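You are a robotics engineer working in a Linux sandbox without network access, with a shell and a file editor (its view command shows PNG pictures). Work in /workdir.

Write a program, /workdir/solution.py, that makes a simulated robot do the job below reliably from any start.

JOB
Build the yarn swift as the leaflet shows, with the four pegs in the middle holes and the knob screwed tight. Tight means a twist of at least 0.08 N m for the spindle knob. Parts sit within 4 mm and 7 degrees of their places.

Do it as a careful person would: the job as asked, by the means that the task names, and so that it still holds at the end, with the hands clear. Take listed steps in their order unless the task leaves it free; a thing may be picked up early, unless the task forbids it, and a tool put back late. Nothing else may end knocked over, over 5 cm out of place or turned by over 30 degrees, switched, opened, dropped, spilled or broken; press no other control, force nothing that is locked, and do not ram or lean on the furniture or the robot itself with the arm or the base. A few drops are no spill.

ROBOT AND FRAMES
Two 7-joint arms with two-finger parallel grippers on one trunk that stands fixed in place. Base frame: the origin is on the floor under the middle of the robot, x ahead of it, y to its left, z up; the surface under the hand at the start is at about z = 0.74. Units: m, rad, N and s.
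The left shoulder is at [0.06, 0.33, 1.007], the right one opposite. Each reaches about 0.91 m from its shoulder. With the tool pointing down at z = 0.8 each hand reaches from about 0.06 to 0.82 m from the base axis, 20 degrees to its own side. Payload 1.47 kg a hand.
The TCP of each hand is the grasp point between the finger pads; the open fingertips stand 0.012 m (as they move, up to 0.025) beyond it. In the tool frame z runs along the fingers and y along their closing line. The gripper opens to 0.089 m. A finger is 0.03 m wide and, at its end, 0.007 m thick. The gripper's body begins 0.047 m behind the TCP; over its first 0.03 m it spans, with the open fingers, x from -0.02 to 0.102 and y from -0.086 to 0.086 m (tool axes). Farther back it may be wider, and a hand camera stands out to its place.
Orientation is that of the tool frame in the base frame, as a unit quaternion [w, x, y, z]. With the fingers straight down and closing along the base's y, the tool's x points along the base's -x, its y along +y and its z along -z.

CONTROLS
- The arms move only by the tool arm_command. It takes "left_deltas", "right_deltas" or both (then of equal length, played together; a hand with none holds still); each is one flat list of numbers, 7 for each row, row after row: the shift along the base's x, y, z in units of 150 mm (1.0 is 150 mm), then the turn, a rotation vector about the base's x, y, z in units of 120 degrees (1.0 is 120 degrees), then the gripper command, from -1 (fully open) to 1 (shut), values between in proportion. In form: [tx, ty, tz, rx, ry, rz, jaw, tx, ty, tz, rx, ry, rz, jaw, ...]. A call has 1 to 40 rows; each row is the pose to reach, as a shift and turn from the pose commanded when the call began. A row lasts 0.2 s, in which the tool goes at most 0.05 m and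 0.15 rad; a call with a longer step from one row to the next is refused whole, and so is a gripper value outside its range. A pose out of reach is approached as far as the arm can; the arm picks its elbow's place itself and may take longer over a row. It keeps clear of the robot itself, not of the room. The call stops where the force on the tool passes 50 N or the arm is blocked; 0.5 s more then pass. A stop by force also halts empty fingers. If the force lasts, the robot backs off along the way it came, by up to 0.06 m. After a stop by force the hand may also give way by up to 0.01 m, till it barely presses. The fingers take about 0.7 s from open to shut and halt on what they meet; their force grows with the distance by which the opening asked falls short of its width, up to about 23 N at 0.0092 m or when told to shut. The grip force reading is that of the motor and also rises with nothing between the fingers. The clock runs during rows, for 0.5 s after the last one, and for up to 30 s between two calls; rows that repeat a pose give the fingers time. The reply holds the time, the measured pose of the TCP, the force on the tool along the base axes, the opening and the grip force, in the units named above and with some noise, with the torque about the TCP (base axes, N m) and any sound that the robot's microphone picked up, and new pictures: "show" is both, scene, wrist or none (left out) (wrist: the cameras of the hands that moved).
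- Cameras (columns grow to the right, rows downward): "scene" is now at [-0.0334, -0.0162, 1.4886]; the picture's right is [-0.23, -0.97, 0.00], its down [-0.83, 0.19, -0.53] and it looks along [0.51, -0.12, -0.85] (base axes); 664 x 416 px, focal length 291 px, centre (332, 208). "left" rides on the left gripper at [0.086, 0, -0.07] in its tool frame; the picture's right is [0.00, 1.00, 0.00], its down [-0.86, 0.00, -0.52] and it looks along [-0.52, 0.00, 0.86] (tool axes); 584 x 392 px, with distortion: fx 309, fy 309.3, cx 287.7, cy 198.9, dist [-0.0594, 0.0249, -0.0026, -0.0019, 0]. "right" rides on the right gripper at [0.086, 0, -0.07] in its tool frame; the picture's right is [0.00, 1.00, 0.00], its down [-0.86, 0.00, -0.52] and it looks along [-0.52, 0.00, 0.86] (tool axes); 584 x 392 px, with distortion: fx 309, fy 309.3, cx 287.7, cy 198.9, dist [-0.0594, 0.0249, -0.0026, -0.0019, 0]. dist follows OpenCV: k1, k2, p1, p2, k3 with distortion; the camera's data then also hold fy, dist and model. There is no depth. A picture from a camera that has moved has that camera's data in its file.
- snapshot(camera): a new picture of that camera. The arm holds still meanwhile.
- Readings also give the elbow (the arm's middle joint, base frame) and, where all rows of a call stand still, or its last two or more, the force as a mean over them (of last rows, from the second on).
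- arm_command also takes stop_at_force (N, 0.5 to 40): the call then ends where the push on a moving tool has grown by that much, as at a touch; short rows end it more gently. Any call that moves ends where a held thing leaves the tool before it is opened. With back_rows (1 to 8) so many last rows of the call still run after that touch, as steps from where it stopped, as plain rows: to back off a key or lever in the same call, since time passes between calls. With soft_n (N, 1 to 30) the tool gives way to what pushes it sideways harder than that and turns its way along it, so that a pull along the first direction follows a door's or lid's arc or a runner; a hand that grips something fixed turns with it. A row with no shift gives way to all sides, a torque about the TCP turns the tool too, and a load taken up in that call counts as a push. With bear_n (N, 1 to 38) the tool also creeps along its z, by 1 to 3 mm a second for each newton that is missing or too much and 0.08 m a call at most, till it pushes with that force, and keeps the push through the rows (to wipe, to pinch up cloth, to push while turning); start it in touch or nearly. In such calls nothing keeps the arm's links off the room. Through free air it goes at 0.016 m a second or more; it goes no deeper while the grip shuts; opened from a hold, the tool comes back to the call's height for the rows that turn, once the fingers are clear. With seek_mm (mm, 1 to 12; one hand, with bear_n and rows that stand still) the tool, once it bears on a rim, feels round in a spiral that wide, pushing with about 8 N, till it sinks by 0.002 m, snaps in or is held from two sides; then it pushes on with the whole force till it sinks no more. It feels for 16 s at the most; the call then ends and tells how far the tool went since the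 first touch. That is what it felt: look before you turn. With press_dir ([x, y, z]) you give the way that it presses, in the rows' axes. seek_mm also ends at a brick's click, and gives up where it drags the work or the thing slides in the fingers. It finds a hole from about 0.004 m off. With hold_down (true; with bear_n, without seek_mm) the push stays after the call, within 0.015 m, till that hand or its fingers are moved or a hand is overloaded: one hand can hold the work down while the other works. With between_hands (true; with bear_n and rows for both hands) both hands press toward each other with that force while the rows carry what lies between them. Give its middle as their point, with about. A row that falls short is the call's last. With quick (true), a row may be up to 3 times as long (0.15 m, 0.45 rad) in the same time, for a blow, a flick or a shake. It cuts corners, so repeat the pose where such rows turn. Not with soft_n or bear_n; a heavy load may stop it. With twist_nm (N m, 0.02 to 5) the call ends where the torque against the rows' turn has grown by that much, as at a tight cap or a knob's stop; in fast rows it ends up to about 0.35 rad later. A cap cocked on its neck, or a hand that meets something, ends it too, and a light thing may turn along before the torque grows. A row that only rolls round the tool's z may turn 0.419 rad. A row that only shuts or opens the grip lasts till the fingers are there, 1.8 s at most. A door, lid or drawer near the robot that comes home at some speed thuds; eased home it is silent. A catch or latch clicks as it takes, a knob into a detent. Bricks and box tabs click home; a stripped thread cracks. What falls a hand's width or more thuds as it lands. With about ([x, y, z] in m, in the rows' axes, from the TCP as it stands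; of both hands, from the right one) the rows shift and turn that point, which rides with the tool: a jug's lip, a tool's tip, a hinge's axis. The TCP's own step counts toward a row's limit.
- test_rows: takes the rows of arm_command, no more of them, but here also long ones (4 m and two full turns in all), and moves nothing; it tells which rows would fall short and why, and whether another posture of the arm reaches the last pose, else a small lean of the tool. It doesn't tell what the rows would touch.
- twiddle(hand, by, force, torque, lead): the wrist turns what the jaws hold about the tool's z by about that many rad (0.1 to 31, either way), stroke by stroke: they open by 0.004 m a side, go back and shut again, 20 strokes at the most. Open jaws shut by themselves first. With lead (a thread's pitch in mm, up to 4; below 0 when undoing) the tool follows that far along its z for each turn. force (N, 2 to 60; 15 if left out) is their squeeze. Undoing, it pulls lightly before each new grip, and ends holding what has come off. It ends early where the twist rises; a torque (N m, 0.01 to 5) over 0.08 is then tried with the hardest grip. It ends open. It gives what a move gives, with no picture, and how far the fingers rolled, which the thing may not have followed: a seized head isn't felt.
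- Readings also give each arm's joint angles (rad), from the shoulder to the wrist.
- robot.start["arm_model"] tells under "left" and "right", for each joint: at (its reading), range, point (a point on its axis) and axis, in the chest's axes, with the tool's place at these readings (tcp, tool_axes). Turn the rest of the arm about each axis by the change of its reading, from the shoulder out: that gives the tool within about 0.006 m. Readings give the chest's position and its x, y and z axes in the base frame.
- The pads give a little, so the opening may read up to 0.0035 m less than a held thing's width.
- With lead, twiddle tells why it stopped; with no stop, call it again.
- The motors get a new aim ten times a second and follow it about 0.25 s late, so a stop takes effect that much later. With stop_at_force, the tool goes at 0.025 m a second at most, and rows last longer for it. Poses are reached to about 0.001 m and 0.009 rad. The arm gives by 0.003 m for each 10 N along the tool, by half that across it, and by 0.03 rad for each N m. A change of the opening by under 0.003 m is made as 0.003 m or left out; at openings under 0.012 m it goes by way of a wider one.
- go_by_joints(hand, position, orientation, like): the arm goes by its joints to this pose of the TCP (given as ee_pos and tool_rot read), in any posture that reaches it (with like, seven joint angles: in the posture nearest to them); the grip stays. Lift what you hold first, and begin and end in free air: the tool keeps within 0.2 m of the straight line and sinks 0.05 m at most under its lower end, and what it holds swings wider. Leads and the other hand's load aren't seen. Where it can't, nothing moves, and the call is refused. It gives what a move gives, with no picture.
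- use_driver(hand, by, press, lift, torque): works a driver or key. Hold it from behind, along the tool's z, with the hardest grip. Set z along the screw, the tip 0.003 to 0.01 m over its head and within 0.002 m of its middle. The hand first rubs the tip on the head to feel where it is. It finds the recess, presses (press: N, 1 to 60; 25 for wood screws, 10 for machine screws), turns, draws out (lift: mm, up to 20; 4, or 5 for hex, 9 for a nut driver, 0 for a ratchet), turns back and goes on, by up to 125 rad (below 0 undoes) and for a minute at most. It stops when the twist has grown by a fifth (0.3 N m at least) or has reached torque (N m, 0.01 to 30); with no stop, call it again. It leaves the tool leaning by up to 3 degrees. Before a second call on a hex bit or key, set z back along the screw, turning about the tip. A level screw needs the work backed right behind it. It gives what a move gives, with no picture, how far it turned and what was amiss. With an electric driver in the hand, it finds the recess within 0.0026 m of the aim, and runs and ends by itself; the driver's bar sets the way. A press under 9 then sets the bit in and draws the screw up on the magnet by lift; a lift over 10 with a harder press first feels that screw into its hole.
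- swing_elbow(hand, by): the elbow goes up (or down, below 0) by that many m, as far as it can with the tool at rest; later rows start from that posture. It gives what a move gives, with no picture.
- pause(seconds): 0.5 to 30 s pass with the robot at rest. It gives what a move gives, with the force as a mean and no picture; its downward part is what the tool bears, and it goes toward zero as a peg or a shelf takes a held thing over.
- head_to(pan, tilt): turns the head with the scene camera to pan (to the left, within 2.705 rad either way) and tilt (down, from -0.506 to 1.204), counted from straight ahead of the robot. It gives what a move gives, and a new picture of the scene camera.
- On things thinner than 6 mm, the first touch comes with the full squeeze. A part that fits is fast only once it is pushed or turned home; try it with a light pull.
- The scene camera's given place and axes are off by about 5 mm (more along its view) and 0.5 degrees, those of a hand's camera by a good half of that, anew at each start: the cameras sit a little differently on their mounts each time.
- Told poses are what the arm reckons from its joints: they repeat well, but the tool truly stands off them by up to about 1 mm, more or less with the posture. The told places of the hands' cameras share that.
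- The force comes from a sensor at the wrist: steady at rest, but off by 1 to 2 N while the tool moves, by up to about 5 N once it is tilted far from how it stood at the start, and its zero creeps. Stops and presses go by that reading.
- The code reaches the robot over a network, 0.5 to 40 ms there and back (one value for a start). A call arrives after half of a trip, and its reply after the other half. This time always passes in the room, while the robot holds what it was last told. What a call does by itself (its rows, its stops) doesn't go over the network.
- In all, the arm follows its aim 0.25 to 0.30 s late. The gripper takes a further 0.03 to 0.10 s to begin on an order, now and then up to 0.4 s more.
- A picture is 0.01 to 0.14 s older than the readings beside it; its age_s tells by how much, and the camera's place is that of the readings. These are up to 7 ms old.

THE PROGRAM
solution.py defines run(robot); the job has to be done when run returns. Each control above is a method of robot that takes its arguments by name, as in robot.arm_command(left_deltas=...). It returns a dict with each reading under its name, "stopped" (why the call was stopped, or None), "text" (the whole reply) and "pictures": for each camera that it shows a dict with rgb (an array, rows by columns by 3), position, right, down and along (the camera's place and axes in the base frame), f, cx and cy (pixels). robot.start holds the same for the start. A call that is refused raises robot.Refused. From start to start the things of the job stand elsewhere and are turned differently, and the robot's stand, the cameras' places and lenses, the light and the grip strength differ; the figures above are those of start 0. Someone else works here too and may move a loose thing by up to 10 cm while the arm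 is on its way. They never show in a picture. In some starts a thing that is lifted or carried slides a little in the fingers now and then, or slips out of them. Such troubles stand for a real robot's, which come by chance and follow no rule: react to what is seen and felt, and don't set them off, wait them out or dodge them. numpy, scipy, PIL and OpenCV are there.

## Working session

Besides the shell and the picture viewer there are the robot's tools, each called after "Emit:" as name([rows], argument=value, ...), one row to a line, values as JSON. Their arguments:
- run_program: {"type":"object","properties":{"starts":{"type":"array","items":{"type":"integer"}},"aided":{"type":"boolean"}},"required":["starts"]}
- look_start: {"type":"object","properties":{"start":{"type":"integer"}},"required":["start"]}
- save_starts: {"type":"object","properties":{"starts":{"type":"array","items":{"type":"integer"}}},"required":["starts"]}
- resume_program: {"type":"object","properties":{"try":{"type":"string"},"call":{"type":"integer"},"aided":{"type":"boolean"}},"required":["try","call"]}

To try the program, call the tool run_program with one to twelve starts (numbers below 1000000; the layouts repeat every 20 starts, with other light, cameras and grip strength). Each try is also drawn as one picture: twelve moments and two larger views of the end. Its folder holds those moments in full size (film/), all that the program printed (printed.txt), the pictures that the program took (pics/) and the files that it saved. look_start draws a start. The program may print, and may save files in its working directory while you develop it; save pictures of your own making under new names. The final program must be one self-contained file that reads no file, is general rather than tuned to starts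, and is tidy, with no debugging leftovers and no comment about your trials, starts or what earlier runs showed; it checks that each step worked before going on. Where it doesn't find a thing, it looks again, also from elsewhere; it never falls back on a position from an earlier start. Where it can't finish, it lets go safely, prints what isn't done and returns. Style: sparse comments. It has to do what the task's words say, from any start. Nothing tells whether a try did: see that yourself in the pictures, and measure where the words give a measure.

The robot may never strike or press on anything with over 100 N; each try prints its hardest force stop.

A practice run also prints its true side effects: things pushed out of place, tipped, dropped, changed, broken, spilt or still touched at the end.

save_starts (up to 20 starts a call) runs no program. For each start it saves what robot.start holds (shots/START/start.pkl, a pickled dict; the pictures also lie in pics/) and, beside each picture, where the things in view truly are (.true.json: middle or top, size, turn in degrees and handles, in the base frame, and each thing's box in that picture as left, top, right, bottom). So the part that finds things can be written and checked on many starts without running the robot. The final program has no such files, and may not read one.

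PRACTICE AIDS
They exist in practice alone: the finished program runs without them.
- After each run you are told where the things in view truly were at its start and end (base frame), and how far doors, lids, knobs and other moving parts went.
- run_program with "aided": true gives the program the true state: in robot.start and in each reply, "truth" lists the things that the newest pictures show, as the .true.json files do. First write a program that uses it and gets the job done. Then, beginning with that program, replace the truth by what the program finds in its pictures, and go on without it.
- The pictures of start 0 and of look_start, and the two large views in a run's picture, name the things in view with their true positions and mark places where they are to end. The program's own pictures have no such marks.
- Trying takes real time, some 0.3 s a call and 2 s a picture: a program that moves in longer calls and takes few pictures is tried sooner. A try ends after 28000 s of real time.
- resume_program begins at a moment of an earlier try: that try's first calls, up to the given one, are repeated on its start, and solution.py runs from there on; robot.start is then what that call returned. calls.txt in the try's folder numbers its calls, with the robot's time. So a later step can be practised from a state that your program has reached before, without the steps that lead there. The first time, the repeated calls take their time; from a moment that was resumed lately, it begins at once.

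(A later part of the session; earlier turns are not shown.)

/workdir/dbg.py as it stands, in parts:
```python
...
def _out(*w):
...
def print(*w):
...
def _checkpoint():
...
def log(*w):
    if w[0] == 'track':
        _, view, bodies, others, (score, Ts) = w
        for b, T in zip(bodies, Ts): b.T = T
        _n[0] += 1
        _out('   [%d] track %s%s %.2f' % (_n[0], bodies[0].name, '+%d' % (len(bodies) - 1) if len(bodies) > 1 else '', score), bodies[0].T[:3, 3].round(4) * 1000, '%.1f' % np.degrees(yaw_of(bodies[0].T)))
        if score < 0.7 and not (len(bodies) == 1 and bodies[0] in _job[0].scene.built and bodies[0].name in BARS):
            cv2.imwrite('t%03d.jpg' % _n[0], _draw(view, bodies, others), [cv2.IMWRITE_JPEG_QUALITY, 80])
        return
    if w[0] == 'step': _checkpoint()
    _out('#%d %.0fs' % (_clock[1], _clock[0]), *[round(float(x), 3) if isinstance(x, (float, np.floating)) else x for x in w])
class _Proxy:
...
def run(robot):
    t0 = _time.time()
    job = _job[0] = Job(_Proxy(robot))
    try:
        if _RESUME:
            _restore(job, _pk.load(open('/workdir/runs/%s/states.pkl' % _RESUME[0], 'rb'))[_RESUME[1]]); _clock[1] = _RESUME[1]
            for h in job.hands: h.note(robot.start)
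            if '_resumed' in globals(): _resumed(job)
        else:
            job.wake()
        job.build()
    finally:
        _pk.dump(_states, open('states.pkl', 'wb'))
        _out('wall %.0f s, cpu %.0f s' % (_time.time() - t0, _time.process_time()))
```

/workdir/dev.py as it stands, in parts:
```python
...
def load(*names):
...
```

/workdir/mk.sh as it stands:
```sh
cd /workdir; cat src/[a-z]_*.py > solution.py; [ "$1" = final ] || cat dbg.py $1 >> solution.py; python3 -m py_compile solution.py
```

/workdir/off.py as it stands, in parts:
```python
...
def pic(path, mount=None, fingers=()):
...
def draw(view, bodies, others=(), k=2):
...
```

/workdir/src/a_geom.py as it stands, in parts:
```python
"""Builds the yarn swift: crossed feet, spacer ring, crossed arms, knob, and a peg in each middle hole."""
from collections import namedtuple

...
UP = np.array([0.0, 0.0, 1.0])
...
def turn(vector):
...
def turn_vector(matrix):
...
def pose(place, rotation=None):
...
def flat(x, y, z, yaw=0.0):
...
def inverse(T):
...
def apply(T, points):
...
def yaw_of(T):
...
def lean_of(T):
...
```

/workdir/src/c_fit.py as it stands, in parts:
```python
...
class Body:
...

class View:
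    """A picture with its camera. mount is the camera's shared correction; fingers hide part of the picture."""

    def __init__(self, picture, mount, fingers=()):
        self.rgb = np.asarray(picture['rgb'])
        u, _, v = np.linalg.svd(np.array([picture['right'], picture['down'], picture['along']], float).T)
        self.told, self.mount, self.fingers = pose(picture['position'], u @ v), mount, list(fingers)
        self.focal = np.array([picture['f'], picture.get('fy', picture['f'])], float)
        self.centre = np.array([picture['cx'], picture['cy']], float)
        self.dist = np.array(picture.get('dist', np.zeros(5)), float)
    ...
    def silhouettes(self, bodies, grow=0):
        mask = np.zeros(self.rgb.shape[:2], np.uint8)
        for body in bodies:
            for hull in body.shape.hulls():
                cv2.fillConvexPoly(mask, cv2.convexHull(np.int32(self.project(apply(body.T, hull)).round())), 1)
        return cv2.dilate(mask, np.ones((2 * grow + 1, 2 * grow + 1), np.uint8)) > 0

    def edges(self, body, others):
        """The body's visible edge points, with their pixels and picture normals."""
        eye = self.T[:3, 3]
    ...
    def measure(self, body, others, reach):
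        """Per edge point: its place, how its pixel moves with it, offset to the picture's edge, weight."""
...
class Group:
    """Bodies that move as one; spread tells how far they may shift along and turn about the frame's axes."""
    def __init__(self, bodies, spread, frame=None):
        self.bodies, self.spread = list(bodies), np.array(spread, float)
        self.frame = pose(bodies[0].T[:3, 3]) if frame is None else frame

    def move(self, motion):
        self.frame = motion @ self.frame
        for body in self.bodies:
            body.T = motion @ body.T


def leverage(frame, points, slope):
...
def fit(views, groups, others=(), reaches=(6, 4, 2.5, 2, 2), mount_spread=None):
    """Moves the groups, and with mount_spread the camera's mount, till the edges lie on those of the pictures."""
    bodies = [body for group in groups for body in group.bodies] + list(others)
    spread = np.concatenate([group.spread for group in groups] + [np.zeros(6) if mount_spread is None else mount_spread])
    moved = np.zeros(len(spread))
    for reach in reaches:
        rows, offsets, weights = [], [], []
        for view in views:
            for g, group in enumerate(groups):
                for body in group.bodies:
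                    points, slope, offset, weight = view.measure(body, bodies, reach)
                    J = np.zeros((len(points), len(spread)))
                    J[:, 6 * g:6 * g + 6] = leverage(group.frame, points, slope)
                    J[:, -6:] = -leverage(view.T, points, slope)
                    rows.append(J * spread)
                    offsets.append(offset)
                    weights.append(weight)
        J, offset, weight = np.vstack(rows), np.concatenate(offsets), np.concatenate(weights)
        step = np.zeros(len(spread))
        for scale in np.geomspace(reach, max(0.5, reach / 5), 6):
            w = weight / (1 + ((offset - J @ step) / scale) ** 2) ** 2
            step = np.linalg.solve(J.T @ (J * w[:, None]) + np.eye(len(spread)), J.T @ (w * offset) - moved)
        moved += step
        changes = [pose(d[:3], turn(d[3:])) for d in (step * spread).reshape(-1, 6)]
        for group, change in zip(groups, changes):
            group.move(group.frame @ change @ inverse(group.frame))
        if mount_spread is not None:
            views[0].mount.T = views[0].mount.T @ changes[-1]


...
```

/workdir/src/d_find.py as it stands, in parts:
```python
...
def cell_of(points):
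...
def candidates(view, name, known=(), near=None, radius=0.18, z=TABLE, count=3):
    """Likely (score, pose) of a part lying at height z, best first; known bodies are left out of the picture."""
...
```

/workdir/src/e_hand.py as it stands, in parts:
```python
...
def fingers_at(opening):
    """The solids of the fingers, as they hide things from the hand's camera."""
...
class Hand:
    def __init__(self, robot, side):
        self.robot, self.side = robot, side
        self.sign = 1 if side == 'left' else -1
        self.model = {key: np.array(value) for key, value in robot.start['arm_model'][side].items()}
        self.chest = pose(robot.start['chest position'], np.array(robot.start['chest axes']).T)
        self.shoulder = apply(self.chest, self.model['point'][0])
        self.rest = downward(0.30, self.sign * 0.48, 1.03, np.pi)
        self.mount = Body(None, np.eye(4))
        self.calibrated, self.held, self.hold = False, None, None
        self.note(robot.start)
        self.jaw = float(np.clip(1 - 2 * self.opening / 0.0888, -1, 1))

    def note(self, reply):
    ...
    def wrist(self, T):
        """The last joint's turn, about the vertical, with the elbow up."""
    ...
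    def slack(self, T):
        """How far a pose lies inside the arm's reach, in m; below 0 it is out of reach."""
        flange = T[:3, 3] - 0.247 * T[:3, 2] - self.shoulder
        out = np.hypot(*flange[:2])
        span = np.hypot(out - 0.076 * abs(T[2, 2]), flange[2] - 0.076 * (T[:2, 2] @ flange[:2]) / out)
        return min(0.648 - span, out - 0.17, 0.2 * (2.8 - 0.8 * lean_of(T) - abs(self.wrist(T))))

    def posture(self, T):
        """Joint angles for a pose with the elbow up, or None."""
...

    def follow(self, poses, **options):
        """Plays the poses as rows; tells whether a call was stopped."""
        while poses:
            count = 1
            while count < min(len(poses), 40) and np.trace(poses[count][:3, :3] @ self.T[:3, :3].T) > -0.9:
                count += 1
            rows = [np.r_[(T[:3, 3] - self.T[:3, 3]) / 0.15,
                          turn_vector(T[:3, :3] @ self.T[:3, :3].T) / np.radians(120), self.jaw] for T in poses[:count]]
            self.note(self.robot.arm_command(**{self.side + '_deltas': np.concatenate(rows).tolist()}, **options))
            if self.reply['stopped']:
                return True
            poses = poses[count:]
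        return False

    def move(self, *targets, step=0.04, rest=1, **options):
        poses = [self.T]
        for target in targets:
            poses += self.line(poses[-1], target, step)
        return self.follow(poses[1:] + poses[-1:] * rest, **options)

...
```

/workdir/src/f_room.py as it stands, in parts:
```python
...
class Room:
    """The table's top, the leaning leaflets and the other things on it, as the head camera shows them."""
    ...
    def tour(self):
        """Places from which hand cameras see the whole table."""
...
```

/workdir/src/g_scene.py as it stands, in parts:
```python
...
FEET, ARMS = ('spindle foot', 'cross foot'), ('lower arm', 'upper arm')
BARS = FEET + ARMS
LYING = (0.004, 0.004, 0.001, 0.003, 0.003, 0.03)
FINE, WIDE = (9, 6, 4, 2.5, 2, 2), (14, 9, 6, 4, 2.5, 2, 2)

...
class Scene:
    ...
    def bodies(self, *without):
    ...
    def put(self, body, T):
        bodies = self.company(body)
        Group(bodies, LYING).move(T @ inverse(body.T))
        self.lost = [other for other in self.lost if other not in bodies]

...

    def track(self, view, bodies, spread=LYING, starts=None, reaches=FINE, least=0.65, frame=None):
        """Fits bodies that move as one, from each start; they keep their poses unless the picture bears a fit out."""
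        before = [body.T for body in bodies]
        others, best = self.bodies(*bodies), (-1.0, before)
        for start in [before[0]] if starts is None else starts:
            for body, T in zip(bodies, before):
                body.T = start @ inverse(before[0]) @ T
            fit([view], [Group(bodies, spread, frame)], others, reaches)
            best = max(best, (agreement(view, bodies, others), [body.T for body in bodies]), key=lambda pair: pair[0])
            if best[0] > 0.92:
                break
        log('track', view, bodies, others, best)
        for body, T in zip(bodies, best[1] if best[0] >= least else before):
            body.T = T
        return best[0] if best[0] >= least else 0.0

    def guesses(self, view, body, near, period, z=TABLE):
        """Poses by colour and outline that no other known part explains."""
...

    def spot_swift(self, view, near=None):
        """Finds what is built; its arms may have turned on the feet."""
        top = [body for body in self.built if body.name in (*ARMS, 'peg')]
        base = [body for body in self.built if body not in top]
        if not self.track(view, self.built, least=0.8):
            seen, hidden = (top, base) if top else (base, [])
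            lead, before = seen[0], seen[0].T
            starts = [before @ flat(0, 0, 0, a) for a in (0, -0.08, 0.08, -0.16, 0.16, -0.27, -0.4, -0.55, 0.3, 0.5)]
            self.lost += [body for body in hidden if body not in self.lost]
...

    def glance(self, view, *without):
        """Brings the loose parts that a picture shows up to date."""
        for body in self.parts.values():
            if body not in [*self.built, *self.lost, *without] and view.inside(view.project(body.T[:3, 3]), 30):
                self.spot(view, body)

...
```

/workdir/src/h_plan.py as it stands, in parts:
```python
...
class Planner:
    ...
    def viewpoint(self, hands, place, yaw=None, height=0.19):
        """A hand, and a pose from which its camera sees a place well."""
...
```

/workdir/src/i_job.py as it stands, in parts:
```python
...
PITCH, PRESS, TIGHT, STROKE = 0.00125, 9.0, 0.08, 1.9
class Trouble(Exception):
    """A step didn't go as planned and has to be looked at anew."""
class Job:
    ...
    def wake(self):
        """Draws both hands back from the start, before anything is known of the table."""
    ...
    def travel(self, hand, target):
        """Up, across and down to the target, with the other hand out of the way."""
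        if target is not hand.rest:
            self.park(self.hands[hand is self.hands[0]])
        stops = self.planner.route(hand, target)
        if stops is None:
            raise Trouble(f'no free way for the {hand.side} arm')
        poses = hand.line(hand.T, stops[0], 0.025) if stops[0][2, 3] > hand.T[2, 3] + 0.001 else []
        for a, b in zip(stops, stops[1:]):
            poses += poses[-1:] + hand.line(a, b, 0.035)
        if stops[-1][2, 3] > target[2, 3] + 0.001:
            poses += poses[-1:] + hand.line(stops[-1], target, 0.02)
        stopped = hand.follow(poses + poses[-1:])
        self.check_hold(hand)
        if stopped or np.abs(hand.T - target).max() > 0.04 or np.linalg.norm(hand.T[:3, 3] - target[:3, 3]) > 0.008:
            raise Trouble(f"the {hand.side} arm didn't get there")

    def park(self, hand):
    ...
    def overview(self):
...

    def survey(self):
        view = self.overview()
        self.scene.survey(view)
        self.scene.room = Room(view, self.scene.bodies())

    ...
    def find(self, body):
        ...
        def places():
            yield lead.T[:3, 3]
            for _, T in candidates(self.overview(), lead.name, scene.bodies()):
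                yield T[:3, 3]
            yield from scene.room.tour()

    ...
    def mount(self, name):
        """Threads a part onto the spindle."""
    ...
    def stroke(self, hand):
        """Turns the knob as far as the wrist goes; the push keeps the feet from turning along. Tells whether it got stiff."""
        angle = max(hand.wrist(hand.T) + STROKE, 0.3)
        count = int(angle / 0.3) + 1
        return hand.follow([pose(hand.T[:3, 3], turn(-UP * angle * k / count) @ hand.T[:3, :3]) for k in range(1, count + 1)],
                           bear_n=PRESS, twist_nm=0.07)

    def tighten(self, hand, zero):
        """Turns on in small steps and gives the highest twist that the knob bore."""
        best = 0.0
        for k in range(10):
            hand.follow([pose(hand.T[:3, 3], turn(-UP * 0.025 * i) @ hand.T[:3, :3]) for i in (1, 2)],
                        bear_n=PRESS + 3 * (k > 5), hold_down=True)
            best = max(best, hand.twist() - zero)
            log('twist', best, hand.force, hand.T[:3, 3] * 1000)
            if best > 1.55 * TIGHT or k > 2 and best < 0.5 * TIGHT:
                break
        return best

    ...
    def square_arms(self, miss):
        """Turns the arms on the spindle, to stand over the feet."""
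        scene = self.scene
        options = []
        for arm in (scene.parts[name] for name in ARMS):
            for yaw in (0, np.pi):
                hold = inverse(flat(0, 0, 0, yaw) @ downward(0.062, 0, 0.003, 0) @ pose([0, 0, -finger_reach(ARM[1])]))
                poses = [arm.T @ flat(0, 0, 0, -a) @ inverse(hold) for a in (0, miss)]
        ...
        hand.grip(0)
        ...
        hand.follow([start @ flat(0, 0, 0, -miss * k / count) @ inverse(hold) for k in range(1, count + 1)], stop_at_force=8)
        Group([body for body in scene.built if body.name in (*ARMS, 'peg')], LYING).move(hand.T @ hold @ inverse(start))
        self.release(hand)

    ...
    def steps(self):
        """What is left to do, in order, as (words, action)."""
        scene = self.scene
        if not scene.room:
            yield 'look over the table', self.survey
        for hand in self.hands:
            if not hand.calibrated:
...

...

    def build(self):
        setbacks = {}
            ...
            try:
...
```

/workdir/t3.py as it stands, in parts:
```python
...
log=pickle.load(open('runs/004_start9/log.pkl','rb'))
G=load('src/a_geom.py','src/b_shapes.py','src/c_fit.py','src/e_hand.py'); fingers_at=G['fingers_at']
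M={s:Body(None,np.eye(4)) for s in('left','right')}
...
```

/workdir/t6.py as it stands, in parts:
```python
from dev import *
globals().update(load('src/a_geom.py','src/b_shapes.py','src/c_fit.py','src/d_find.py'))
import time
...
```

```bash
cd /workdir; ls runs runs/012_start0 | head -60; grep -v "track.* 0\.[789]\| site \|track.* 1.00" runs/012_start0/log.txt | cut -c1-150 | head -230
```

```text
runs:
002_start0
003_start5
004_start9
005_start9
006_start9
007_start9
008_start9
009_start9
010_start9
011_start0
011_start1
012_start0
012_start1
012_start2
012_start3

runs/012_start0:
calls.txt
film
film.png
log.txt
pics
printed.txt
solution.py
states.pkl
t001.jpg
t003.jpg
t005.jpg
t007.jpg
t009.jpg
t021.jpg
t023.jpg
t024.jpg
t025.jpg
t026.jpg
t034.jpg
t035.jpg
t036.jpg
t118.jpg
t227.jpg
t260.jpg
t290.jpg
t338.jpg
t348.jpg
t349.jpg
t370.jpg
t371.jpg
t372.jpg
t373.jpg
t374.jpg
t375.jpg
t376.jpg
t377.jpg
t378.jpg
t379.jpg
t380.jpg
t381.jpg
t382.jpg
t383.jpg
#4 12s step look over the table
#5 13s step check the left camera
   [1] track lower arm 0.17 [405.   85.7 739.7] 3.0
   [3] track lower arm 0.20 [410.4  81.7 739. ] 1.9
   [5] track lower arm 0.32 [402.   77.5 738.5] 3.1
#11 35s cal [ 4.3  -2.11 -4.25] [ 0.13  0.17 -0.09] [0.97 0.98 0.87]
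   [7] track upper arm 0.23 [406.1 179.7 739.8] 3.6
   [9] track spindle foot 0.13 [345.   -8.6 740. ] 164.8
#11 35s step check the right camera
#18 55s cal [-0.18 -0.29 -2.32] [ 0.01 -0.02 -0.01] [0.95 0.93 0.95]
   [21] track ring 0.10 [ 282.5 -342.   739.8] -0.0
   [23] track knob 0.03 [ 348.2 -391.5  740. ] 0.0
   [24] track knob 0.46 [ 344.  -411.7  740.5] 0.0
   [25] track holder+4 0.16 [ 489.4 -398.6  740. ] 7.5
   [26] track holder+4 0.24 [ 478.8 -414.4  740.2] -0.6
#18 55s step lay the spindle foot
#18 55s plan spindle foot 0.036 left [ 0.3  -0.01  0.77] 2.889 0.001
   [34] track spindle foot 0.63 [341.3 -15.  739.8] 165.5
   [35] track spindle foot 0.63 [341.5 -15.2 764.8] 165.4
   [36] track spindle foot 0.63 [341.7 -15.2 764.6] 165.4
#30 80s hold spindle foot 0.627 [37.8   0.01 27.22] [ 0.14 -0.08 -0.07]
#32 84s hold spindle foot 0.863 [38.07 -0.04 27.3 ] [-0.02  0.08 -0.08]
#38 93s step put the cross foot on
#38 93s plan cross foot 0.43 right [ 0.4  -0.29  0.77] -2.734 0.0
#50 113s hold cross foot 0.919 [38.84  0.74 27.24] [-0.    0.08  0.05]
#52 116s hold cross foot 0.919 [39.05  0.95 26.95] [-0.01  0.17 -0.13]
#52 116s miss [-0.47 -0.35 23.7 ] [ 0.1   0.03 -0.24]
#54 118s hold cross foot 0.917 [38.89  0.71 26.79] [-0.03 -0.16  0.06]
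#54 118s miss [-0.07  0.32  0.97] [-0.05 -0.26  0.16]
#57 129s lowered 0.355 [ 0.2  0.1 -0.4] True
#61 134s seated cross foot [0.19 0.24 0.19] 0.224 0.017
#61 134s step put the ring on
#61 134s plan ring 0.419 right [ 0.28 -0.36  0.77] -3.142 0.0
#73 153s hold ring 0.895 [-1.11  1.14 27.45] [-0.08  0.01  0.  ]
#75 156s hold ring 0.929 [-1.44  0.7  27.54] [ 0.21 -0.14 -0.  ]
#75 156s miss [-0.17  0.68 25.36] [ 0.14  0.13 -0.1 ]
#77 158s hold ring 0.913 [-1.45  0.59 27.61] [-0.02 -0.11 -0.  ]
#77 158s miss [-0.11 -0.85  0.42] [-0.32 -0.   -0.19]
#79 168s lowered -0.393 [-0.2 -0.1  0.5] True
#83 172s seated ring [-0.41 -0.02 -0.27] 0.184 0.282
#83 172s step put the lower arm on
#83 172s plan lower arm 0.314 left [0.36 0.08 0.77] -3.086 0.001
#95 194s hold lower arm 0.874 [39.01 -0.19 27.19] [ 0.02  0.06 -0.01]
#97 197s hold lower arm 0.791 [39.33  0.08 27.35] [-0.07 -0.06  0.03]
   [86] track spindle foot 0.00 [340.5 -81.  739.6] 129.8
#97 197s miss [ 0.42 -0.29 26.  ] [-0.33 -0.41  0.26]
#99 199s hold lower arm 0.874 [39.33  0.1  27.78] [-0.07  0.    0.09]
   [90] track spindle foot 0.00 [340.2 -80.8 739.2] 129.8
#99 199s miss [ 0.03 -0.16 -0.31] [ 0.12  0.17 -0.17]
#101 206s lowered 0.128 [-0.5 -0.2 -0.1] True
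   [94] track spindle foot 0.67 [340.5 -80.8 739.5] 130.5
#105 211s seated lower arm [ 0.11 -0.4   0.66] 0.104 -0.426
#105 211s step put the upper arm on
#105 211s plan upper arm 0.372 right [0.37 0.17 0.77] -3.079 0.003
#117 234s hold upper arm 0.941 [39.77  0.82 27.54] [-0.01  0.06  0.24]
#119 237s hold upper arm 0.934 [39.07  0.9  27.26] [-0.03  0.02 -0.05]
   [108] track cross foot 0.00 [341.  -81.5 739.6] 39.2
#119 237s miss [-0.95  0.3  25.37] [-0.19 -0.01 -0.19]
#121 240s hold upper arm 0.941 [39.44  0.93 27.3 ] [-0.01 -0.07 -0.06]
   [113] track spindle foot 0.59 [341.1 -81.3 739.6] 129.8
   [114] track cross foot 0.00 [341.  -81.3 739.7] 39.2
#121 240s miss [-0.03 -0.11 -0.14] [-0.2   0.03  0.24]
#123 245s lowered 0.664 [-0.3 -0.2  0.3] True
   [118] track spindle foot+2 0.59 [341.  -81.9 739.7] 129.8
   [121] track cross foot 0.00 [340.9 -81.9 739.9] 39.2
#127 250s seated upper arm [-0.28 -0.05  0.21] 0.241 -0.28
#127 250s step put the knob on
#127 250s plan knob 0.424 right [ 0.35 -0.41  0.77] 2.356 0.0
#139 269s hold knob 0.935 [-0.02  0.59 28.9 ] [-0.04  0.05 -0.  ]
#141 273s hold knob 0.935 [-1.22  0.62 28.62] [-0.01  0.07 -0.  ]
   [133] track cross foot 0.00 [340.7 -82.  740.1] 39.2
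#141 273s miss [-1.42  0.39 25.13] [ 0.23 -0.13  0.4 ]
#143 275s hold knob 0.935 [-1.04  0.72 28.61] [-0.03  0.02  0.  ]
   [140] track cross foot 0.00 [340.8 -82.1 739.8] 39.2
#143 275s miss [ 0.69 -0.57 -0.04] [-0.4  -0.15 -0.26]
#145 278s lowered 8.955 [0.2 0.  0.5] True
   [145] track spindle foot 0.00 [340.1 -80.4 739.9] 129.5
#150 285s seated knob [ 0.8  -0.47  7.18] 0.553 73.067
#150 285s step screw the knob tight
   [152] track spindle foot 0.00 [340.4 -80.9 739.6] 129.8
#154 294s knob [0.44 0.37 8.01] 129.725 0.896
   [159] track spindle foot 0.40 [340.7 -81.2 739.5] 129.2
#165 314s knob [0.46 0.26 7.32] 129.383 0.515
   [166] track spindle foot 0.40 [342.3 -82.1 739.5] 129.1
#176 333s knob [0.41 0.21 6.69] 128.207 1.325
   [173] track spindle foot 0.40 [343.  -82.  739.5] 128.6
#187 351s knob [0.41 0.22 5.99] 127.718 0.344
   [180] track spindle foot 0.40 [343.2 -81.9 739.4] 128.2
#198 370s knob [0.34 0.19 5.39] 127.51 0.288
   [187] track spindle foot 0.40 [343.5 -82.2 739.3] 127.0
#209 387s knob [ 0.24 -0.    4.67] 127.267 0.371
#215 PRINT screw the knob tight: row 1 steps farther than a row can; nothing moved
#217 400s step screw the knob tight
   [194] track spindle foot 0.00 [344.3 -81.7 739.2] 126.9
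#220 406s knob [ 0.21 -0.11  4.42] 126.855 0.869
#226 PRINT screw the knob tight: row 1 steps farther than a row can; nothing moved
#228 419s step screw the knob tight
   [201] track spindle foot 0.00 [344.2 -82.1 739.4] 126.8
#231 425s knob [0.28 0.04 3.73] 126.721 0.387
   [208] track spindle foot 0.40 [345.  -81.7 739.5] 125.8
#242 444s knob [0.2  0.08 2.94] 126.355 1.268
   [215] track spindle foot 0.40 [345.1 -81.5 739.4] 125.6
#253 462s knob [ 0.09 -0.02  2.13] 126.048 0.744
#259 PRINT screw the knob tight: row 1 steps farther than a row can; nothing moved
#261 474s step screw the knob tight
   [222] track spindle foot 0.00 [345.3 -81.7 739.4] 125.7
#264 480s knob [ 0.11 -0.03  1.83] 125.667 0.031
#274 494s twist 0.077 [-0.87 -1.93  8.52] [346.9 -79.4 823.2]
#278 498s twist 0.077 [-1.19 -0.12  9.22] [347.3 -79.2 823.1]
#282 502s twist 0.117 [-1.77 -0.88  9.77] [347.3 -79.1 823.1]
#286 506s twist 0.12 [-1.49 -0.62 10.04] [347.3 -79.2 823.1]
#290 510s twist 0.127 [-1.46 -0.35  9.65] [347.4 -79.2 823. ]
   [227] track spindle foot+4 0.15 [344.1 -82.8 739.1] 125.3
   [232] track cross foot 0.57 [347.1 -80.6 739.9] 33.9
#294 514s seated knob [-0.31 -0.27  0.84] 0.161 -45.0
#294 514s step set a peg
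#294 514s plan peg 0.009 right [ 0.47 -0.39  0.83] -2.98 0.001
#305 530s hold peg 0.812 [ 0.29 -0.34 82.77] [ 0.94  0.03 -0.  ]
#307 535s hold peg 0.843 [-0.57 -0.79 82.64] [ 0.07  0.12 -0.  ]
#307 535s miss [-1.01  0.04 24.4 ] [ 0.06  0.2  -0.06]
#309 537s hold peg 0.784 [-0.61 -0.49 82.6 ] [-0.01 -0.02  0.  ]
#309 537s miss [-0.81 -0.42 -0.06] [ 0.09  0.17 -0.04]
#311 544s lowered -0.256 [0.2 0.2 0. ] False
#315 548s seated peg [ 0.39 -0.07 -0.9 ] 0.226 0.018
#315 548s step set a peg
#315 548s plan peg 0.004 right [ 0.48 -0.44  0.83] 2.779 0.0
#326 564s hold peg 0.857 [ 0.21 -0.2  82.19] [ 0.92 -0.89 -0.  ]
#328 567s hold peg 0.834 [-0.67 -0.17 82.12] [ 0.11  0.15 -0.  ]
   [268] track spindle foot 0.41 [346.5 -80.2 740. ] 123.1
#328 567s miss [-0.42  0.56 24.94] [0.03 0.58 0.12]
#330 569s hold peg 0.916 [-0.4  -0.32 82.14] [-0.06  0.01  0.  ]
   [275] track spindle foot 0.40 [346.6 -79.9 739.9] 123.1
#330 569s miss [-0.41 -0.84 -0.03] [ 0.04 -0.13  0.01]
#332 576s lowered -1.134 [ 0.3 -0.7  0.9] False
   [281] track spindle foot 0.40 [346.3 -80.2 739.9] 123.2
#336 580s seated peg [ 0.25 -0.3  -0.72] 0.158 0.011
#336 580s step set a peg
#336 580s plan peg 0.01 right [ 0.52 -0.38  0.83] -2.976 0.002
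   [290] track peg 0.69 [ 523.  -377.8  772.7] 9.4
#347 594s hold peg 0.694 [ 0.33  0.84 82.31] [ 0.43 -0.04 -0.  ]
#349 600s hold peg 0.736 [-0.18  0.35 82.17] [ 0.15 -0.11 -0.  ]
#349 600s miss [-1.83 -0.12 24.53] [0.1  0.21 0.03]
#351 602s hold peg 0.784 [-0.2   0.73 82.13] [-0.04 -0.05  0.  ]
#351 602s miss [ 0.72 -0.64 -0.45] [ 0.03 -0.28 -0.12]
#353 609s lowered -1.257 [ 0.6 -0.1  0.2] False
#357 614s seated peg [-0.84 -0.06 -0.67] 0.183 0.386
#357 614s step set a peg
#357 614s plan peg 0.007 right [ 0.53 -0.43  0.83] 3.045 0.0
#368 629s hold peg 0.855 [ 0.23  0.15 83.15] [ 0.63 -0.48 -0.  ]
#370 633s hold peg 0.912 [-0.09 -0.11 83.1 ] [ 0.14  0.02 -0.  ]
   [321] track spindle foot 0.00 [346.4 -79.6 739.9] 123.3
   [322] track cross foot 0.67 [346.4 -79.6 740. ] 34.3
#370 633s miss [-0.56 -0.89 25.37] [ 0.2   0.29 -0.24]
#372 635s hold peg 0.909 [-0.24 -0.19 83.05] [-0.    0.04 -0.  ]
   [328] track spindle foot 0.00 [346.3 -79.7 739.9] 123.3
   [329] track cross foot 0.57 [346.4 -79.7 740. ] 34.2
#372 635s miss [ 0.32 -0.69 -0.36] [-0.4  -0.14  0.15]
#374 642s lowered -0.475 [ 0.1 -0.1  0.2] False
   [334] track spindle foot 0.00 [346.5 -79.6 740.1] 123.2
   [335] track cross foot 0.67 [346.6 -79.6 740.3] 34.3
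   [338] track peg 0.69 [ 246.6 -128.4  779.3] 55.8
#378 646s seated peg [-0.69  0.51 -0.33] 0.271 -0.318
#378 646s step check the swift
   [342] track cross foot 0.67 [346.5 -80.  739.8] 34.1
#380 649s seated knob [-0.06  0.23  0.13] 0.123 -0.0
#380 649s seated peg [ 0.08 -0.09 -0.34] 0.077 -0.0
#380 649s seated peg [-0.33 -0.38 -0.58] 0.191 -0.0
   [348] track peg 0.58 [444.6 -32.3 778.3] 41.1
#380 649s seated peg [-0.63 -0.24  0.03] 0.075 -0.0
   [349] track peg 0.08 [ 247.2 -128.4  779.4] 56.1
   [352] track spindle foot 0.67 [347.  -80.  739.6] 123.0
#382 652s seated peg [-0.06  0.4   0.29] 0.197 0.0
#382 652s inspect 0 -7.68
   [366] track cross foot 0.67 [346.8 -79.9 739.8] 34.2
#394 669s step check the swift
   [370] track spindle foot+9 0.59 [347.2 -80.5 740.2] 122.2
   [371] track lower arm+5 0.54 [346.3 -80.6 778. ] -57.3
   [372] track lower arm+5 0.54 [346.3 -80.6 778. ] -57.3
#396 PRINT check the swift: the swift is not where it was
#396 671s step find the spindle foot
   [373] track spindle foot+9 0.57 [346.9 -80.5 740.1] 122.2
   [374] track lower arm+5 0.51 [346.1 -80.6 777.9] -57.3
   [375] track lower arm+5 0.52 [346.  -80.6 777.8] -57.3
   [376] track spindle foot+9 0.00 [347.  -79.9 739.8] 123.1
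   [377] track lower arm+5 0.00 [346.2 -80.1 777.6] -56.4
   [378] track lower arm+5 0.00 [346.2 -80.1 777.6] -56.4
#404 PRINT find the spindle foot: the left arm didn't get there
#404 698s step find the spindle foot
   [379] track spindle foot+9 0.59 [346.3 -79.6 740.2] 123.6
   [380] track lower arm+5 0.52 [345.5 -79.9 778. ] -55.9
   [381] track lower arm+5 0.52 [345.6 -79.9 778.2] -55.9
   [382] track spindle foot+9 0.00 [347.  -79.9 739.8] 123.1
   [383] track lower arm+5 0.00 [346.2 -80.1 777.6] -56.4
   [384] track lower arm+5 0.00 [346.2 -80.1 777.6] -56.4
#412 PRINT find the spindle foot: the left arm didn't get there
#412 726s step find the spindle foot
   [385] track spindle foot+9 0.58 [346.4 -79.7 740. ] 123.6
   [386] track lower arm+5 0.53 [345.6 -79.9 777.8] -55.9
   [387] track lower arm+5 0.53 [345.7 -80.  777.9] -55.9
   [388] track spindle foot+9 0.00 [347.  -79.9 739.8] 123.1
   [389] track lower arm+5 0.00 [346.2 -80.1 777.6] -56.4
   [390] track lower arm+5 0.00 [346.2 -80.1 777.6] -56.4
#420 PRINT find the spindle foot: the left arm didn't get there
#420 754s step find the spindle foot
   [391] track spindle foot+9 0.58 [346.5 -79.5 740.2] 123.6
   [392] track lower arm+5 0.53 [345.7 -79.8 778. ] -55.9
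   [393] track lower arm+5 0.53 [345.7 -79.9 778.1] -55.9
   [394] track spindle foot+9 0.00 [347.  -79.9 739.8] 123.1
   [395] track lower arm+5 0.00 [346.2 -80.1 777.6] -56.4
   [396] track lower arm+5 0.00 [346.2 -80.1 777.6] -56.4
#428 PRINT find the spindle foot: the left arm didn't get there
#428 782s step find the spindle foot
   [397] track spindle foot+9 0.58 [346.5 -79.7 739.9] 123.6
   [398] track lower arm+5 0.52 [345.7 -80.  777.7] -55.9
   [399] track lower arm+5 0.52 [345.8 -80.  777.8] -55.9
   [400] track spindle foot+9 0.00 [347.  -79.9 739.8] 123.1
   [401] track lower arm+5 0.00 [346.2 -80.1 777.6] -56.4
   [402] track lower arm+5 0.00 [346.2 -80.1 777.6] -56.4
#437 PRINT find the spindle foot: the left arm didn't get there
#438 PRINT Not done: find the spindle foot; find the cross foot; find the ring; find the lower arm; find the upper arm; find the knob; find the peg; f
wall 1281 s, cpu 77 s
```

```bash
cd /workdir; sed -n 392,408p runs/012_start0/calls.txt | cut -c1-400; for s in 1 2 3; do echo == $s; grep -v "track\| site " runs/012_start$s/log.txt | grep "PRINT\|!!\|wall" | cut -c1-170 | head -14; done
```

```text
392 665.7 s arm_command
393 666.8 s arm_command
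394 668.6 s arm_command
395 671.3 s arm_command
396 671.3 s snapshot
397 674.6 s arm_command
398 674.6 s snapshot
399 680.7 s arm_command
400 681.7 s head_to
401 687.2 s arm_command
402 687.2 s snapshot
403 692.2 s arm_command
404 698.1 s arm_command
405 701.1 s arm_command
406 701.1 s snapshot
407 708.8 s arm_command
408 709.8 s head_to
== 1
   !! 32 arm_command ['stopped in row 13 (right hand): the held thing left the tool; the commanded pose is now the measured one']
#32 PRINT lay the spindle foot: the spindle foot slipped out of the fingers
#172 PRINT screw the knob tight: row 1 steps farther than a row can; nothing moved
#183 PRINT screw the knob tight: row 1 steps farther than a row can; nothing moved
#194 PRINT screw the knob tight: row 1 steps farther than a row can; nothing moved
#216 PRINT screw the knob tight: row 1 steps farther than a row can; nothing moved
#249 PRINT screw the knob tight: row 1 steps farther than a row can; nothing moved
#252 PRINT Not done: screw the knob tight; set a peg; set a peg; set a peg; set a peg; check the swift
wall 738 s, cpu 28 s
== 2
#170 PRINT screw the knob tight: row 1 steps farther than a row can; nothing moved
#214 PRINT screw the knob tight: row 1 steps farther than a row can; nothing moved
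#225 PRINT screw the knob tight: row 1 steps farther than a row can; nothing moved
#247 PRINT screw the knob tight: row 1 steps farther than a row can; nothing moved
#258 PRINT screw the knob tight: row 1 steps farther than a row can; nothing moved
#261 PRINT Not done: screw the knob tight; set a peg; set a peg; set a peg; set a peg; check the swift
wall 753 s, cpu 30 s
== 3
#172 PRINT screw the knob tight: row 1 steps farther than a row can; nothing moved
#183 PRINT screw the knob tight: row 1 steps farther than a row can; nothing moved
#194 PRINT screw the knob tight: row 1 steps farther than a row can; nothing moved
#227 PRINT screw the knob tight: row 1 steps farther than a row can; nothing moved
#238 PRINT screw the knob tight: row 1 steps farther than a row can; nothing moved
#241 PRINT Not done: screw the knob tight; set a peg; set a peg; set a peg; set a peg; check the swift
wall 714 s, cpu 35 s
```

```bash
cd /workdir; cat > offjob.py <<'EOF'
from off import *
import pickle
class _R:
    class Refused(Exception): pass
    def __init__(s, n): s.start = pickle.load(open('/workdir/shots/%d/start.pkl' % n, 'rb'))
def load_job(run, call, n):
    job = Job(_R(n))
    st = pickle.load(open('/workdir/runs/%s/states.pkl' % run, 'rb'))[call]
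    sc = job.scene; all_ = [*sc.parts.values(), *sc.pegs]
    for b, T in zip(all_, st['T']): b.T = T
    sc.built, sc.racked, sc.lost = ([all_[i] for i in st[k]] for k in ('built', 'racked', 'lost'))
    if st['room']:
        sc.room = Room.__new__(Room); vars(sc.room).update({k: (np.float32(v) if isinstance(v, np.ndarray) else v) for k, v in st['room'].items()})
    vars(job).update(st['job'])
    for h, d in zip(job.hands, st['hands']):
        h.mount.T, h.calibrated, h.jaw, h.hold, h.T, h.opening = d['mount'], d['calibrated'], d['jaw'], d['hold'], d['T'], d['opening']
        h.held = None if d['held'] is None else all_[d['held']]
    return job
EOF
ls shots | head -30; ls runs/012_start0/pics | tail -12; cat > /tmp/a.py <<'EOF'
import sys; sys.path.insert(0,'/workdir')
from offjob import *
job = load_job('012_start0', 402, 0)
for h in job.hands: print(h.side, h.T[:3,3], yaw_of(h.T), h.model['range'].T)
for p in job.scene.room.tour():
    r = job.planner.viewpoint(job.hands, p, height=0.24)
    if r: print(p, r[0].side, r[1][:3,3], np.degrees(yaw_of(r[1])), lean_of(r[1]), r[0].slack(r[1]), r[0].posture(r[1]))
    else: print(p, None)
job = load_job('012_start0', 404, 0)
for h in job.hands: print(h.side, h.T[:3,3], np.degrees(yaw_of(h.T)), lean_of(h.T))
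EOF
python3 /tmp/a.py
```

```text
0
1
10
11
12
13
14
15
16
17
18
19
2
3
4
5
6
7
8
9
471_left.json
471_left.png
473_scene.json
473_scene.png
475_right.json
475_right.png
479_left.json
479_left.png
481_scene.json
481_scene.png
483_right.json
483_right.png
left [0.299 0.481 1.03 ] -3.1415846535897933 [[-3.054 -2.025 -3.054 -0.052 -3.054 -1.658 -3.054]
 [ 3.054  2.059  3.054  3.159  3.054  3.107  3.054]]
right [ 0.386 -0.835  0.98 ] 1.9622490524721565 [[-3.054 -2.025 -3.054 -0.052 -3.054 -1.658 -3.054]
 [ 3.054  2.059  3.054  3.159  3.054  3.107  3.054]]
[0.288 0.3   0.74 ] left [0.288 0.3   0.98 ] 180.0 0.0 0.05960350171545736 [ 0.131 -0.903  0.     2.705 -0.     1.339  0.131]
[0.468 0.3   0.74 ] left [0.468 0.3   0.98 ] 180.0 0.0 0.23873620833001832 [ 0.074 -0.21   0.     2.227 -0.     1.125  0.073]
[0.468 0.05  0.74 ] left [0.468 0.05  0.98 ] 135.0 0.0 0.1752018728364677 [ 0.602  0.075  0.     1.915 -0.     1.152 -0.184]
[0.288 0.05  0.74 ] left [0.288 0.05  0.98 ] 135.0 0.0 0.19087361776666364 [ 0.889 -0.377  0.     2.377 -0.     1.142  0.103]
[ 0.288 -0.2    0.74 ] right [ 0.288 -0.2    0.98 ] -157.50000000000003 0.0 0.0918968651969703 [ 0.519 -0.761  0.     2.636  0.     1.267  0.127]
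[ 0.488 -0.2    0.74 ] right [ 0.488 -0.2    0.98 ] -157.50000000000003 0.0 0.2169879221515736 [ 0.295 -0.083  0.     2.096  0.     1.128 -0.097]
[ 0.488 -0.42   0.74 ] right [ 0.488 -0.42   0.98 ] 157.5 0.0 0.22551422362341333 [-0.208 -0.116  0.     2.131  0.     1.126  0.185]
[ 0.288 -0.42   0.74 ] right [ 0.288 -0.42   0.98 ] 157.5 0.0 0.0745414647866493 [-0.378 -0.836  0.     2.674  0.     1.304  0.016]
left [ 0.171 -0.298  0.998] 89.83791837077695 0.002828849597796999
right [ 0.299 -0.48   1.03 ] 179.9997708175695 0.004472128501370186
```

```bash
cd /workdir; cp -r src src_012; python3 - <<'EOF'
import re
def sub(f, a, b, n=1):
    s = open(f).read()
    assert s.count(a) >= 1, (f, a)
    if n == 1: assert s.count(a) == 1, (f, a, s.count(a))
    open(f, 'w').write(s.replace(a, b))

f = 'src/c_fit.py'
sub(f, '''        self.frame = pose(bodies[0].T[:3, 3]) if frame is None else frame

    def move(self, motion):
        self.frame = motion @ self.frame
        for body in self.bodies:
            body.T = motion @ body.T
''', '''        self.anchor = inverse(bodies[0].T) @ (pose(bodies[0].T[:3, 3]) if frame is None else frame)

    @property
    def frame(self):
        return self.bodies[0].T @ self.anchor
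''')
sub(f, '''class View:
''', '''def carry(bodies, motion):
    for body in bodies:
        body.T = motion @ body.T


class View:
''')
sub(f, '''    bodies = [body for group in groups for body in group.bodies] + list(others)
''', '''    bodies = list(dict.fromkeys(body for group in groups for body in group.bodies))
''')
sub(f, '''            for g, group in enumerate(groups):
                for body in group.bodies:
                    points, slope, offset, weight = view.measure(body, bodies, reach)
                    J = np.zeros((len(points), len(spread)))
                    J[:, 6 * g:6 * g + 6] = leverage(group.frame, points, slope)
                    J[:, -6:] = -leverage(view.T, points, slope)
                    rows.append(J * spread)
                    offsets.append(offset)
                    weights.append(weight)
''', '''            for body in bodies:
                points, slope, offset, weight = view.measure(body, [*bodies, *others], reach)
                columns = [leverage(group.frame, points, slope) * (body in group.bodies) for group in groups]
                rows.append(np.hstack(columns + [-leverage(view.T, points, slope)]) * spread)
                offsets.append(offset)
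                weights.append(weight)
''')
sub(f, "            group.move(group.frame @ change @ inverse(group.frame))\n", "            carry(group.bodies, group.frame @ change @ inverse(group.frame))\n")

f = 'src/g_scene.py'
sub(f, "        Group(bodies, LYING).move(T @ inverse(body.T))\n", "        carry(bodies, T @ inverse(body.T))\n")
sub(f, '''least=0.65, frame=None):
        """Fits bodies that move as one, from each start; they keep their poses unless the picture bears a fit out."""''',
'''least=0.65, frame=None, joints=()):
        """Fits bodies that move as one, but for their joints; they keep their poses unless the picture bears a fit out."""''')
sub(f, "[Group(bodies, spread, frame)], others, reaches)", "[Group(bodies, spread, frame), *(Group(*joint) for joint in joints)], others, reaches)")
s = open(f).read()
a, b = s.index('    def spot_swift'), s.index('    def glance')
s = s[:a] + '''    def joints(self, bodies):
        """What can turn within the swift: each bar a little in its lap joint, and the arms on the spindle."""
        pegs = [body for body in bodies if body.name == 'peg']
        bars = [[bar] + [peg for peg in pegs if bar.name in ARMS and abs(apply(inverse(bar.T), peg.T[:3, 3])[1]) < 0.02]
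                for bar in bodies if bar.name in BARS]
        top = [body for body in bodies if body.name in ARMS] + pegs
        return [(bar, LAP_PLAY) for bar in bars] + [(top, SPINNING)] * (0 < len(top) < len(bodies))

    def spot_swift(self, view, near=None):
        """Finds what is built; its arms may have turned on the feet."""
        top = [body for body in self.built if body.name in (*ARMS, 'peg')]
        base = [body for body in self.built if body not in top]
        if not self.track(view, self.built, least=0.75, joints=self.joints(self.built)):
            seen, rest = (top, base) if top else (base, [])
            lead, before, joints = seen[0], seen[0].T, self.joints(seen)
            starts = [before @ flat(0, 0, 0, a) for a in (0, -0.08, 0.08, -0.16, 0.16, -0.27, -0.4, -0.55, 0.3, 0.5)]
            found = self.track(view, seen, starts=starts, reaches=WIDE, least=0.65, joints=joints)
            if not found:
                period = np.pi / sum(body.name in BARS for body in seen)
                starts = self.guesses(view, lead, before[:3, 3] if near is None else near, period, before[2, 3])
                found = self.track(view, seen, starts=[before] + starts, reaches=WIDE, least=0.6, joints=joints)
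            if not found:
                return False
            if rest:
                carry(rest, pose(lead.T[:3, 3] - before[:3, 3]))
                turned = yaw_of(lead.T) - yaw_of(before)
                starts = [rest[0].T @ flat(0, 0, 0, a) for a in (turned, 0, turned / 2, turned - 0.12, turned + 0.12)]
                carry(rest, starts[0] @ inverse(rest[0].T))
                self.lost = [body for body in self.lost if body not in self.built]
                self.track(view, rest, SPINNING, starts, least=0.55, joints=self.joints(rest))
        self.put(self.built[0], self.built[0].T)
        return True

''' + s[b:]
s = s.replace('''FINE, WIDE =''', '''SPINNING = (0.0004, 0.0004, 0.0002, 0.001, 0.001, 0.05)
LAP_PLAY = (0.0002, 0.0002, 0.0001, 0.001, 0.001, 0.012)
FINE, WIDE =''')
open(f, 'w').write(s)

f = 'src/e_hand.py'
sub(f, '''        return min(0.648 - span, out - 0.17, 0.2 * (2.8 - 0.8 * lean_of(T) - abs(self.wrist(T))))
''', '''        wrist, across = 2.8 - 0.8 * lean_of(T) - abs(self.wrist(T)), 1.35 + self.sign * np.arctan2(flange[1], flange[0])
        missed = [np.linalg.norm((T - M)[:3] * [0.1, 0.1, 0.1, 1]) - 0.04 for M in self.missed]
        return min(0.648 - span, out - 0.17, 0.2 * wrist, 0.4 * across, *missed)
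''')
sub(f, "        self.calibrated, self.held, self.hold = False, None, None\n", "        self.calibrated, self.held, self.hold = False, None, None\n        self.missed = []\n")
s = open(f).read()
a, b = s.index('    def follow'), s.index('    def move(')
s = s[:a] + '''    def play(self, shifts, turns, **options):
        """One call; tells whether it was stopped."""
        rows = np.c_[np.array(shifts) / 0.15, np.array(turns) / np.radians(120), np.full(len(turns), self.jaw)]
        return bool(self.note(self.robot.arm_command(**{self.side + '_deltas': rows.ravel().tolist()}, **options))['stopped'])

    def follow(self, poses, **options):
        while poses:
            count = 1
            while count < min(len(poses), 40) and np.trace(poses[count][:3, :3] @ self.T[:3, :3].T) > -0.9:
                count += 1
            if self.play([T[:3, 3] - self.T[:3, 3] for T in poses[:count]],
                         [turn_vector(T[:3, :3] @ self.T[:3, :3].T) for T in poses[:count]], **options):
                return True
            poses = poses[count:]
        return False

    def roll(self, angle, step=0.145, **options):
        """Turns the tool on the spot, clockwise as seen from above."""
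        count = int(np.ceil(angle / step - 1e-6))
        return self.play(np.zeros((count, 3)), np.outer(np.arange(1, count + 1) * angle / count, -UP), **options)

''' + s[b:]
open(f, 'w').write(s)

f = 'src/i_job.py'
sub(f, '''        angle = max(hand.wrist(hand.T) + STROKE, 0.3)
        count = int(angle / 0.3) + 1
        return hand.follow([pose(hand.T[:3, 3], turn(-UP * angle * k / count) @ hand.T[:3, :3]) for k in range(1, count + 1)],
                           bear_n=PRESS, twist_nm=0.07)
''', '''        return hand.roll(max(hand.wrist(hand.T) + STROKE, 0.3), bear_n=PRESS, twist_nm=0.07)
''')
sub(f, '''            hand.follow([pose(hand.T[:3, 3], turn(-UP * 0.025 * i) @ hand.T[:3, :3]) for i in (1, 2)],
                        bear_n=PRESS + 3 * (k > 5), hold_down=True)
''', '''            hand.roll(0.05, 0.025, bear_n=PRESS + 3 * (k > 5), hold_down=True)
''')
sub(f, "        Group([body for body in scene.built if body.name in (*ARMS, 'peg')], LYING).move(hand.T @ hold @ inverse(start))",
       "        carry([body for body in scene.built if body.name in (*ARMS, 'peg')], hand.T @ hold @ inverse(start))")
sub(f, '''            raise Trouble(f"the {hand.side} arm didn't get there")
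''', '''            if not stopped and target is not hand.rest:
                hand.missed.append(target)
            raise Trouble(f"the {hand.side} arm didn't get there")
''')
sub(f, '''            for _, T in candidates(self.overview(), lead.name, scene.bodies()):
                yield T[:3, 3]
''', '''            for _, T in candidates(self.overview(), lead.name, scene.bodies(), count=5):
                if scene.room.to_edge[cell_of(T[:3, 3])] > 0:
                    yield T[:3, 3]
''')
EOF
grep -n "Group(.*move" src/*.py; sed -n 1,200p runs/012_start0/printed.txt | tail -5; python3 - <<'EOF'
import json
print(json.load(open('/workdir/runs/012_start0/pics/471_left.json')).keys())
EOF
ls runs/012_start0/pics | wc -l; ls runs/012_start0/pics | grep json | sed -n 85,125p | tr '\n' ' '
```

```text
#412 find the spindle foot: the left arm didn't get there
#420 find the spindle foot: the left arm didn't get there
#428 find the spindle foot: the left arm didn't get there
#437 find the spindle foot: the left arm didn't get there
#438 Not done: find the spindle foot; find the cross foot; find the ring; find the lower arm; find the upper arm; find the knob; find the peg; find the peg; find the peg; find the peg; check the swift
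dict_keys(['position', 'right', 'down', 'along', 'f', 'cx', 'cy', 'fy', 'dist', 'model', 'age_s'])
224
407_right.json 409_right.json 412_right.json 415_right.json 418_right.json 420_right.json 426_right.json 428_right.json 430_right.json 433_right.json 435_right.json 438_right.json 445_right.json 447_right.json 449_scene.json 451_right.json 455_left.json 457_scene.json 459_right.json 463_left.json 465_scene.json 467_right.json 471_left.json 473_scene.json 475_right.json 479_left.json 481_scene.json 483_right.json 
```

```bash
cd /workdir; cat >> offjob.py <<'EOF'
def pic_path(run, call):
    calls = [l.split() for l in open('/workdir/runs/%s/calls.txt' % run) if l[0].isdigit()]
    shots = [int(c[0]) for c in calls if c[-1] in ('snapshot', 'head_to')]
    files = sorted((f for f in glob.glob('/workdir/runs/%s/pics/*.png' % run) if not os.path.basename(f).startswith('000')), key=lambda f: int(os.path.basename(f).split('_')[0]))
    return files[len(files) - len(shots) + shots.index(call)][:-4]
def view_of(job, run, call):
    p = pic_path(run, call)
    if p.endswith('scene'): return pic(p)
    h = job.hands[p.endswith('right')]
    return pic(p, h.mount, [Body(fingers_at(h.opening), h.T)])
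import off as _off
def _log(*w):
    if w[0] == 'track':
        _, view, bodies, others, (score, Ts) = w
        print('   track %s+%d %.2f' % (bodies[0].name, len(bodies) - 1, score), Ts[0][:3, 3] * 1000, '%.1f' % np.degrees(yaw_of(Ts[0])))
    else: print(*w)
_off.log = _log
EOF
cat > /tmp/a.py <<'EOF'
import sys; sys.path.insert(0,'/workdir')
from offjob import *
import time
for call in (294, 380, 382, 396, 398, 406):
    job = load_job('012_start0', call, 0)
    v = view_of(job, '012_start0', call)
    t = time.time()
    print(call, pic_path('012_start0', call), job.scene.spot_swift(v), time.time() - t, [round(np.degrees(yaw_of(b.T)), 1) for b in job.scene.built if b.name in BARS])
    if call == 396: cv2.imwrite('v/a.png', draw(v, job.scene.built))
EOF
python3 /tmp/a.py
```

```text
   track spindle foot+5 0.96 [347.017 -80.222 739.76 ] 123.1
294 /workdir/runs/012_start0/pics/338_right True 0.12311196327209473 [np.float64(123.1), np.float64(33.7), np.float64(-64.6), np.float64(25.8)]
   track spindle foot+9 0.91 [346.275 -80.213 739.644] 124.3
380 /workdir/runs/012_start0/pics/428_right True 0.17253780364990234 [np.float64(124.3), np.float64(34.2), np.float64(-64.1), np.float64(25.9)]
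   track spindle foot+9 0.96 [346.808 -79.964 739.569] 123.0
382 /workdir/runs/012_start0/pics/430_right True 0.1726393699645996 [np.float64(123.0), np.float64(34.2), np.float64(-64.1), np.float64(26.0)]
   track spindle foot+9 0.96 [346.895 -80.4   740.113] 123.2
396 /workdir/runs/012_start0/pics/445_right True 0.17807435989379883 [np.float64(123.2), np.float64(34.0), np.float64(-57.3), np.float64(34.1)]
   track spindle foot+9 0.97 [346.599 -80.353 739.997] 123.2
398 /workdir/runs/012_start0/pics/447_right True 0.1692509651184082 [np.float64(123.2), np.float64(34.3), np.float64(-57.3), np.float64(34.1)]
   track spindle foot+9 0.94 [346.104 -79.446 740.116] 123.2
406 /workdir/runs/012_start0/pics/455_left True 0.17492318153381348 [np.float64(123.2), np.float64(34.3), np.float64(-57.3), np.float64(34.2)]
```

```bash
cd /workdir; python3 - <<'EOF'
f = 'src/i_job.py'
s = open(f).read()
a = s.index('    def build(self)')
s = s[:a] + '''    def attempt(self, words, action):
        log('step', words)
        try:
            action()
        except Exception as trouble:
            log('trouble', trouble)
            print(f'{words}: {trouble}')
            return False
        return True

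    def build(self):
        setbacks = Counter()
        while (step := next(self.steps(), None)) and max(setbacks.values(), default=0) < 6:
            if not self.attempt(*step):
                self.attempt('let go', self.let_go)
                setbacks[step[0], len(self.scene.built)] += 1
        for hand in self.hands:
            self.attempt(f'take the {hand.side} hand away', lambda: self.park(hand))
        left = dict.fromkeys(words for words, _ in self.steps())
        print('Not done: ' + '; '.join(left) if left else 'The yarn swift is built.')


def run(robot):
    Job(robot).build()
'''
s = s.replace('''        if not scene.room:
            yield 'look over the table', self.survey
''', '''        if not scene.room:
            yield 'look over the table', self.survey
''')
s = s.replace('''    def survey(self):
        view = self.overview()
''', '''    def survey(self):
        self.wake()
        view = self.overview()
''')
open(f, 'w').write(s)
f = 'src/a_geom.py'
s = open(f).read()
s = s.replace('import namedtuple', 'import Counter, namedtuple')
open(f, 'w').write(s)
f = 'dbg.py'
s = open(f).read()
s = s.replace('''        else:
            job.wake()
''', '')
s = s.replace('''    if w[0] == 'step': _checkpoint()
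''', '''    if w[0] == 'trouble':
        if not isinstance(w[1], Trouble): _out(_tb.format_exc())
        return
    if w[0] == 'step': _checkpoint()
''')
open(f, 'w').write(s)
EOF
sh mk.sh
```

```text
(no output)
```

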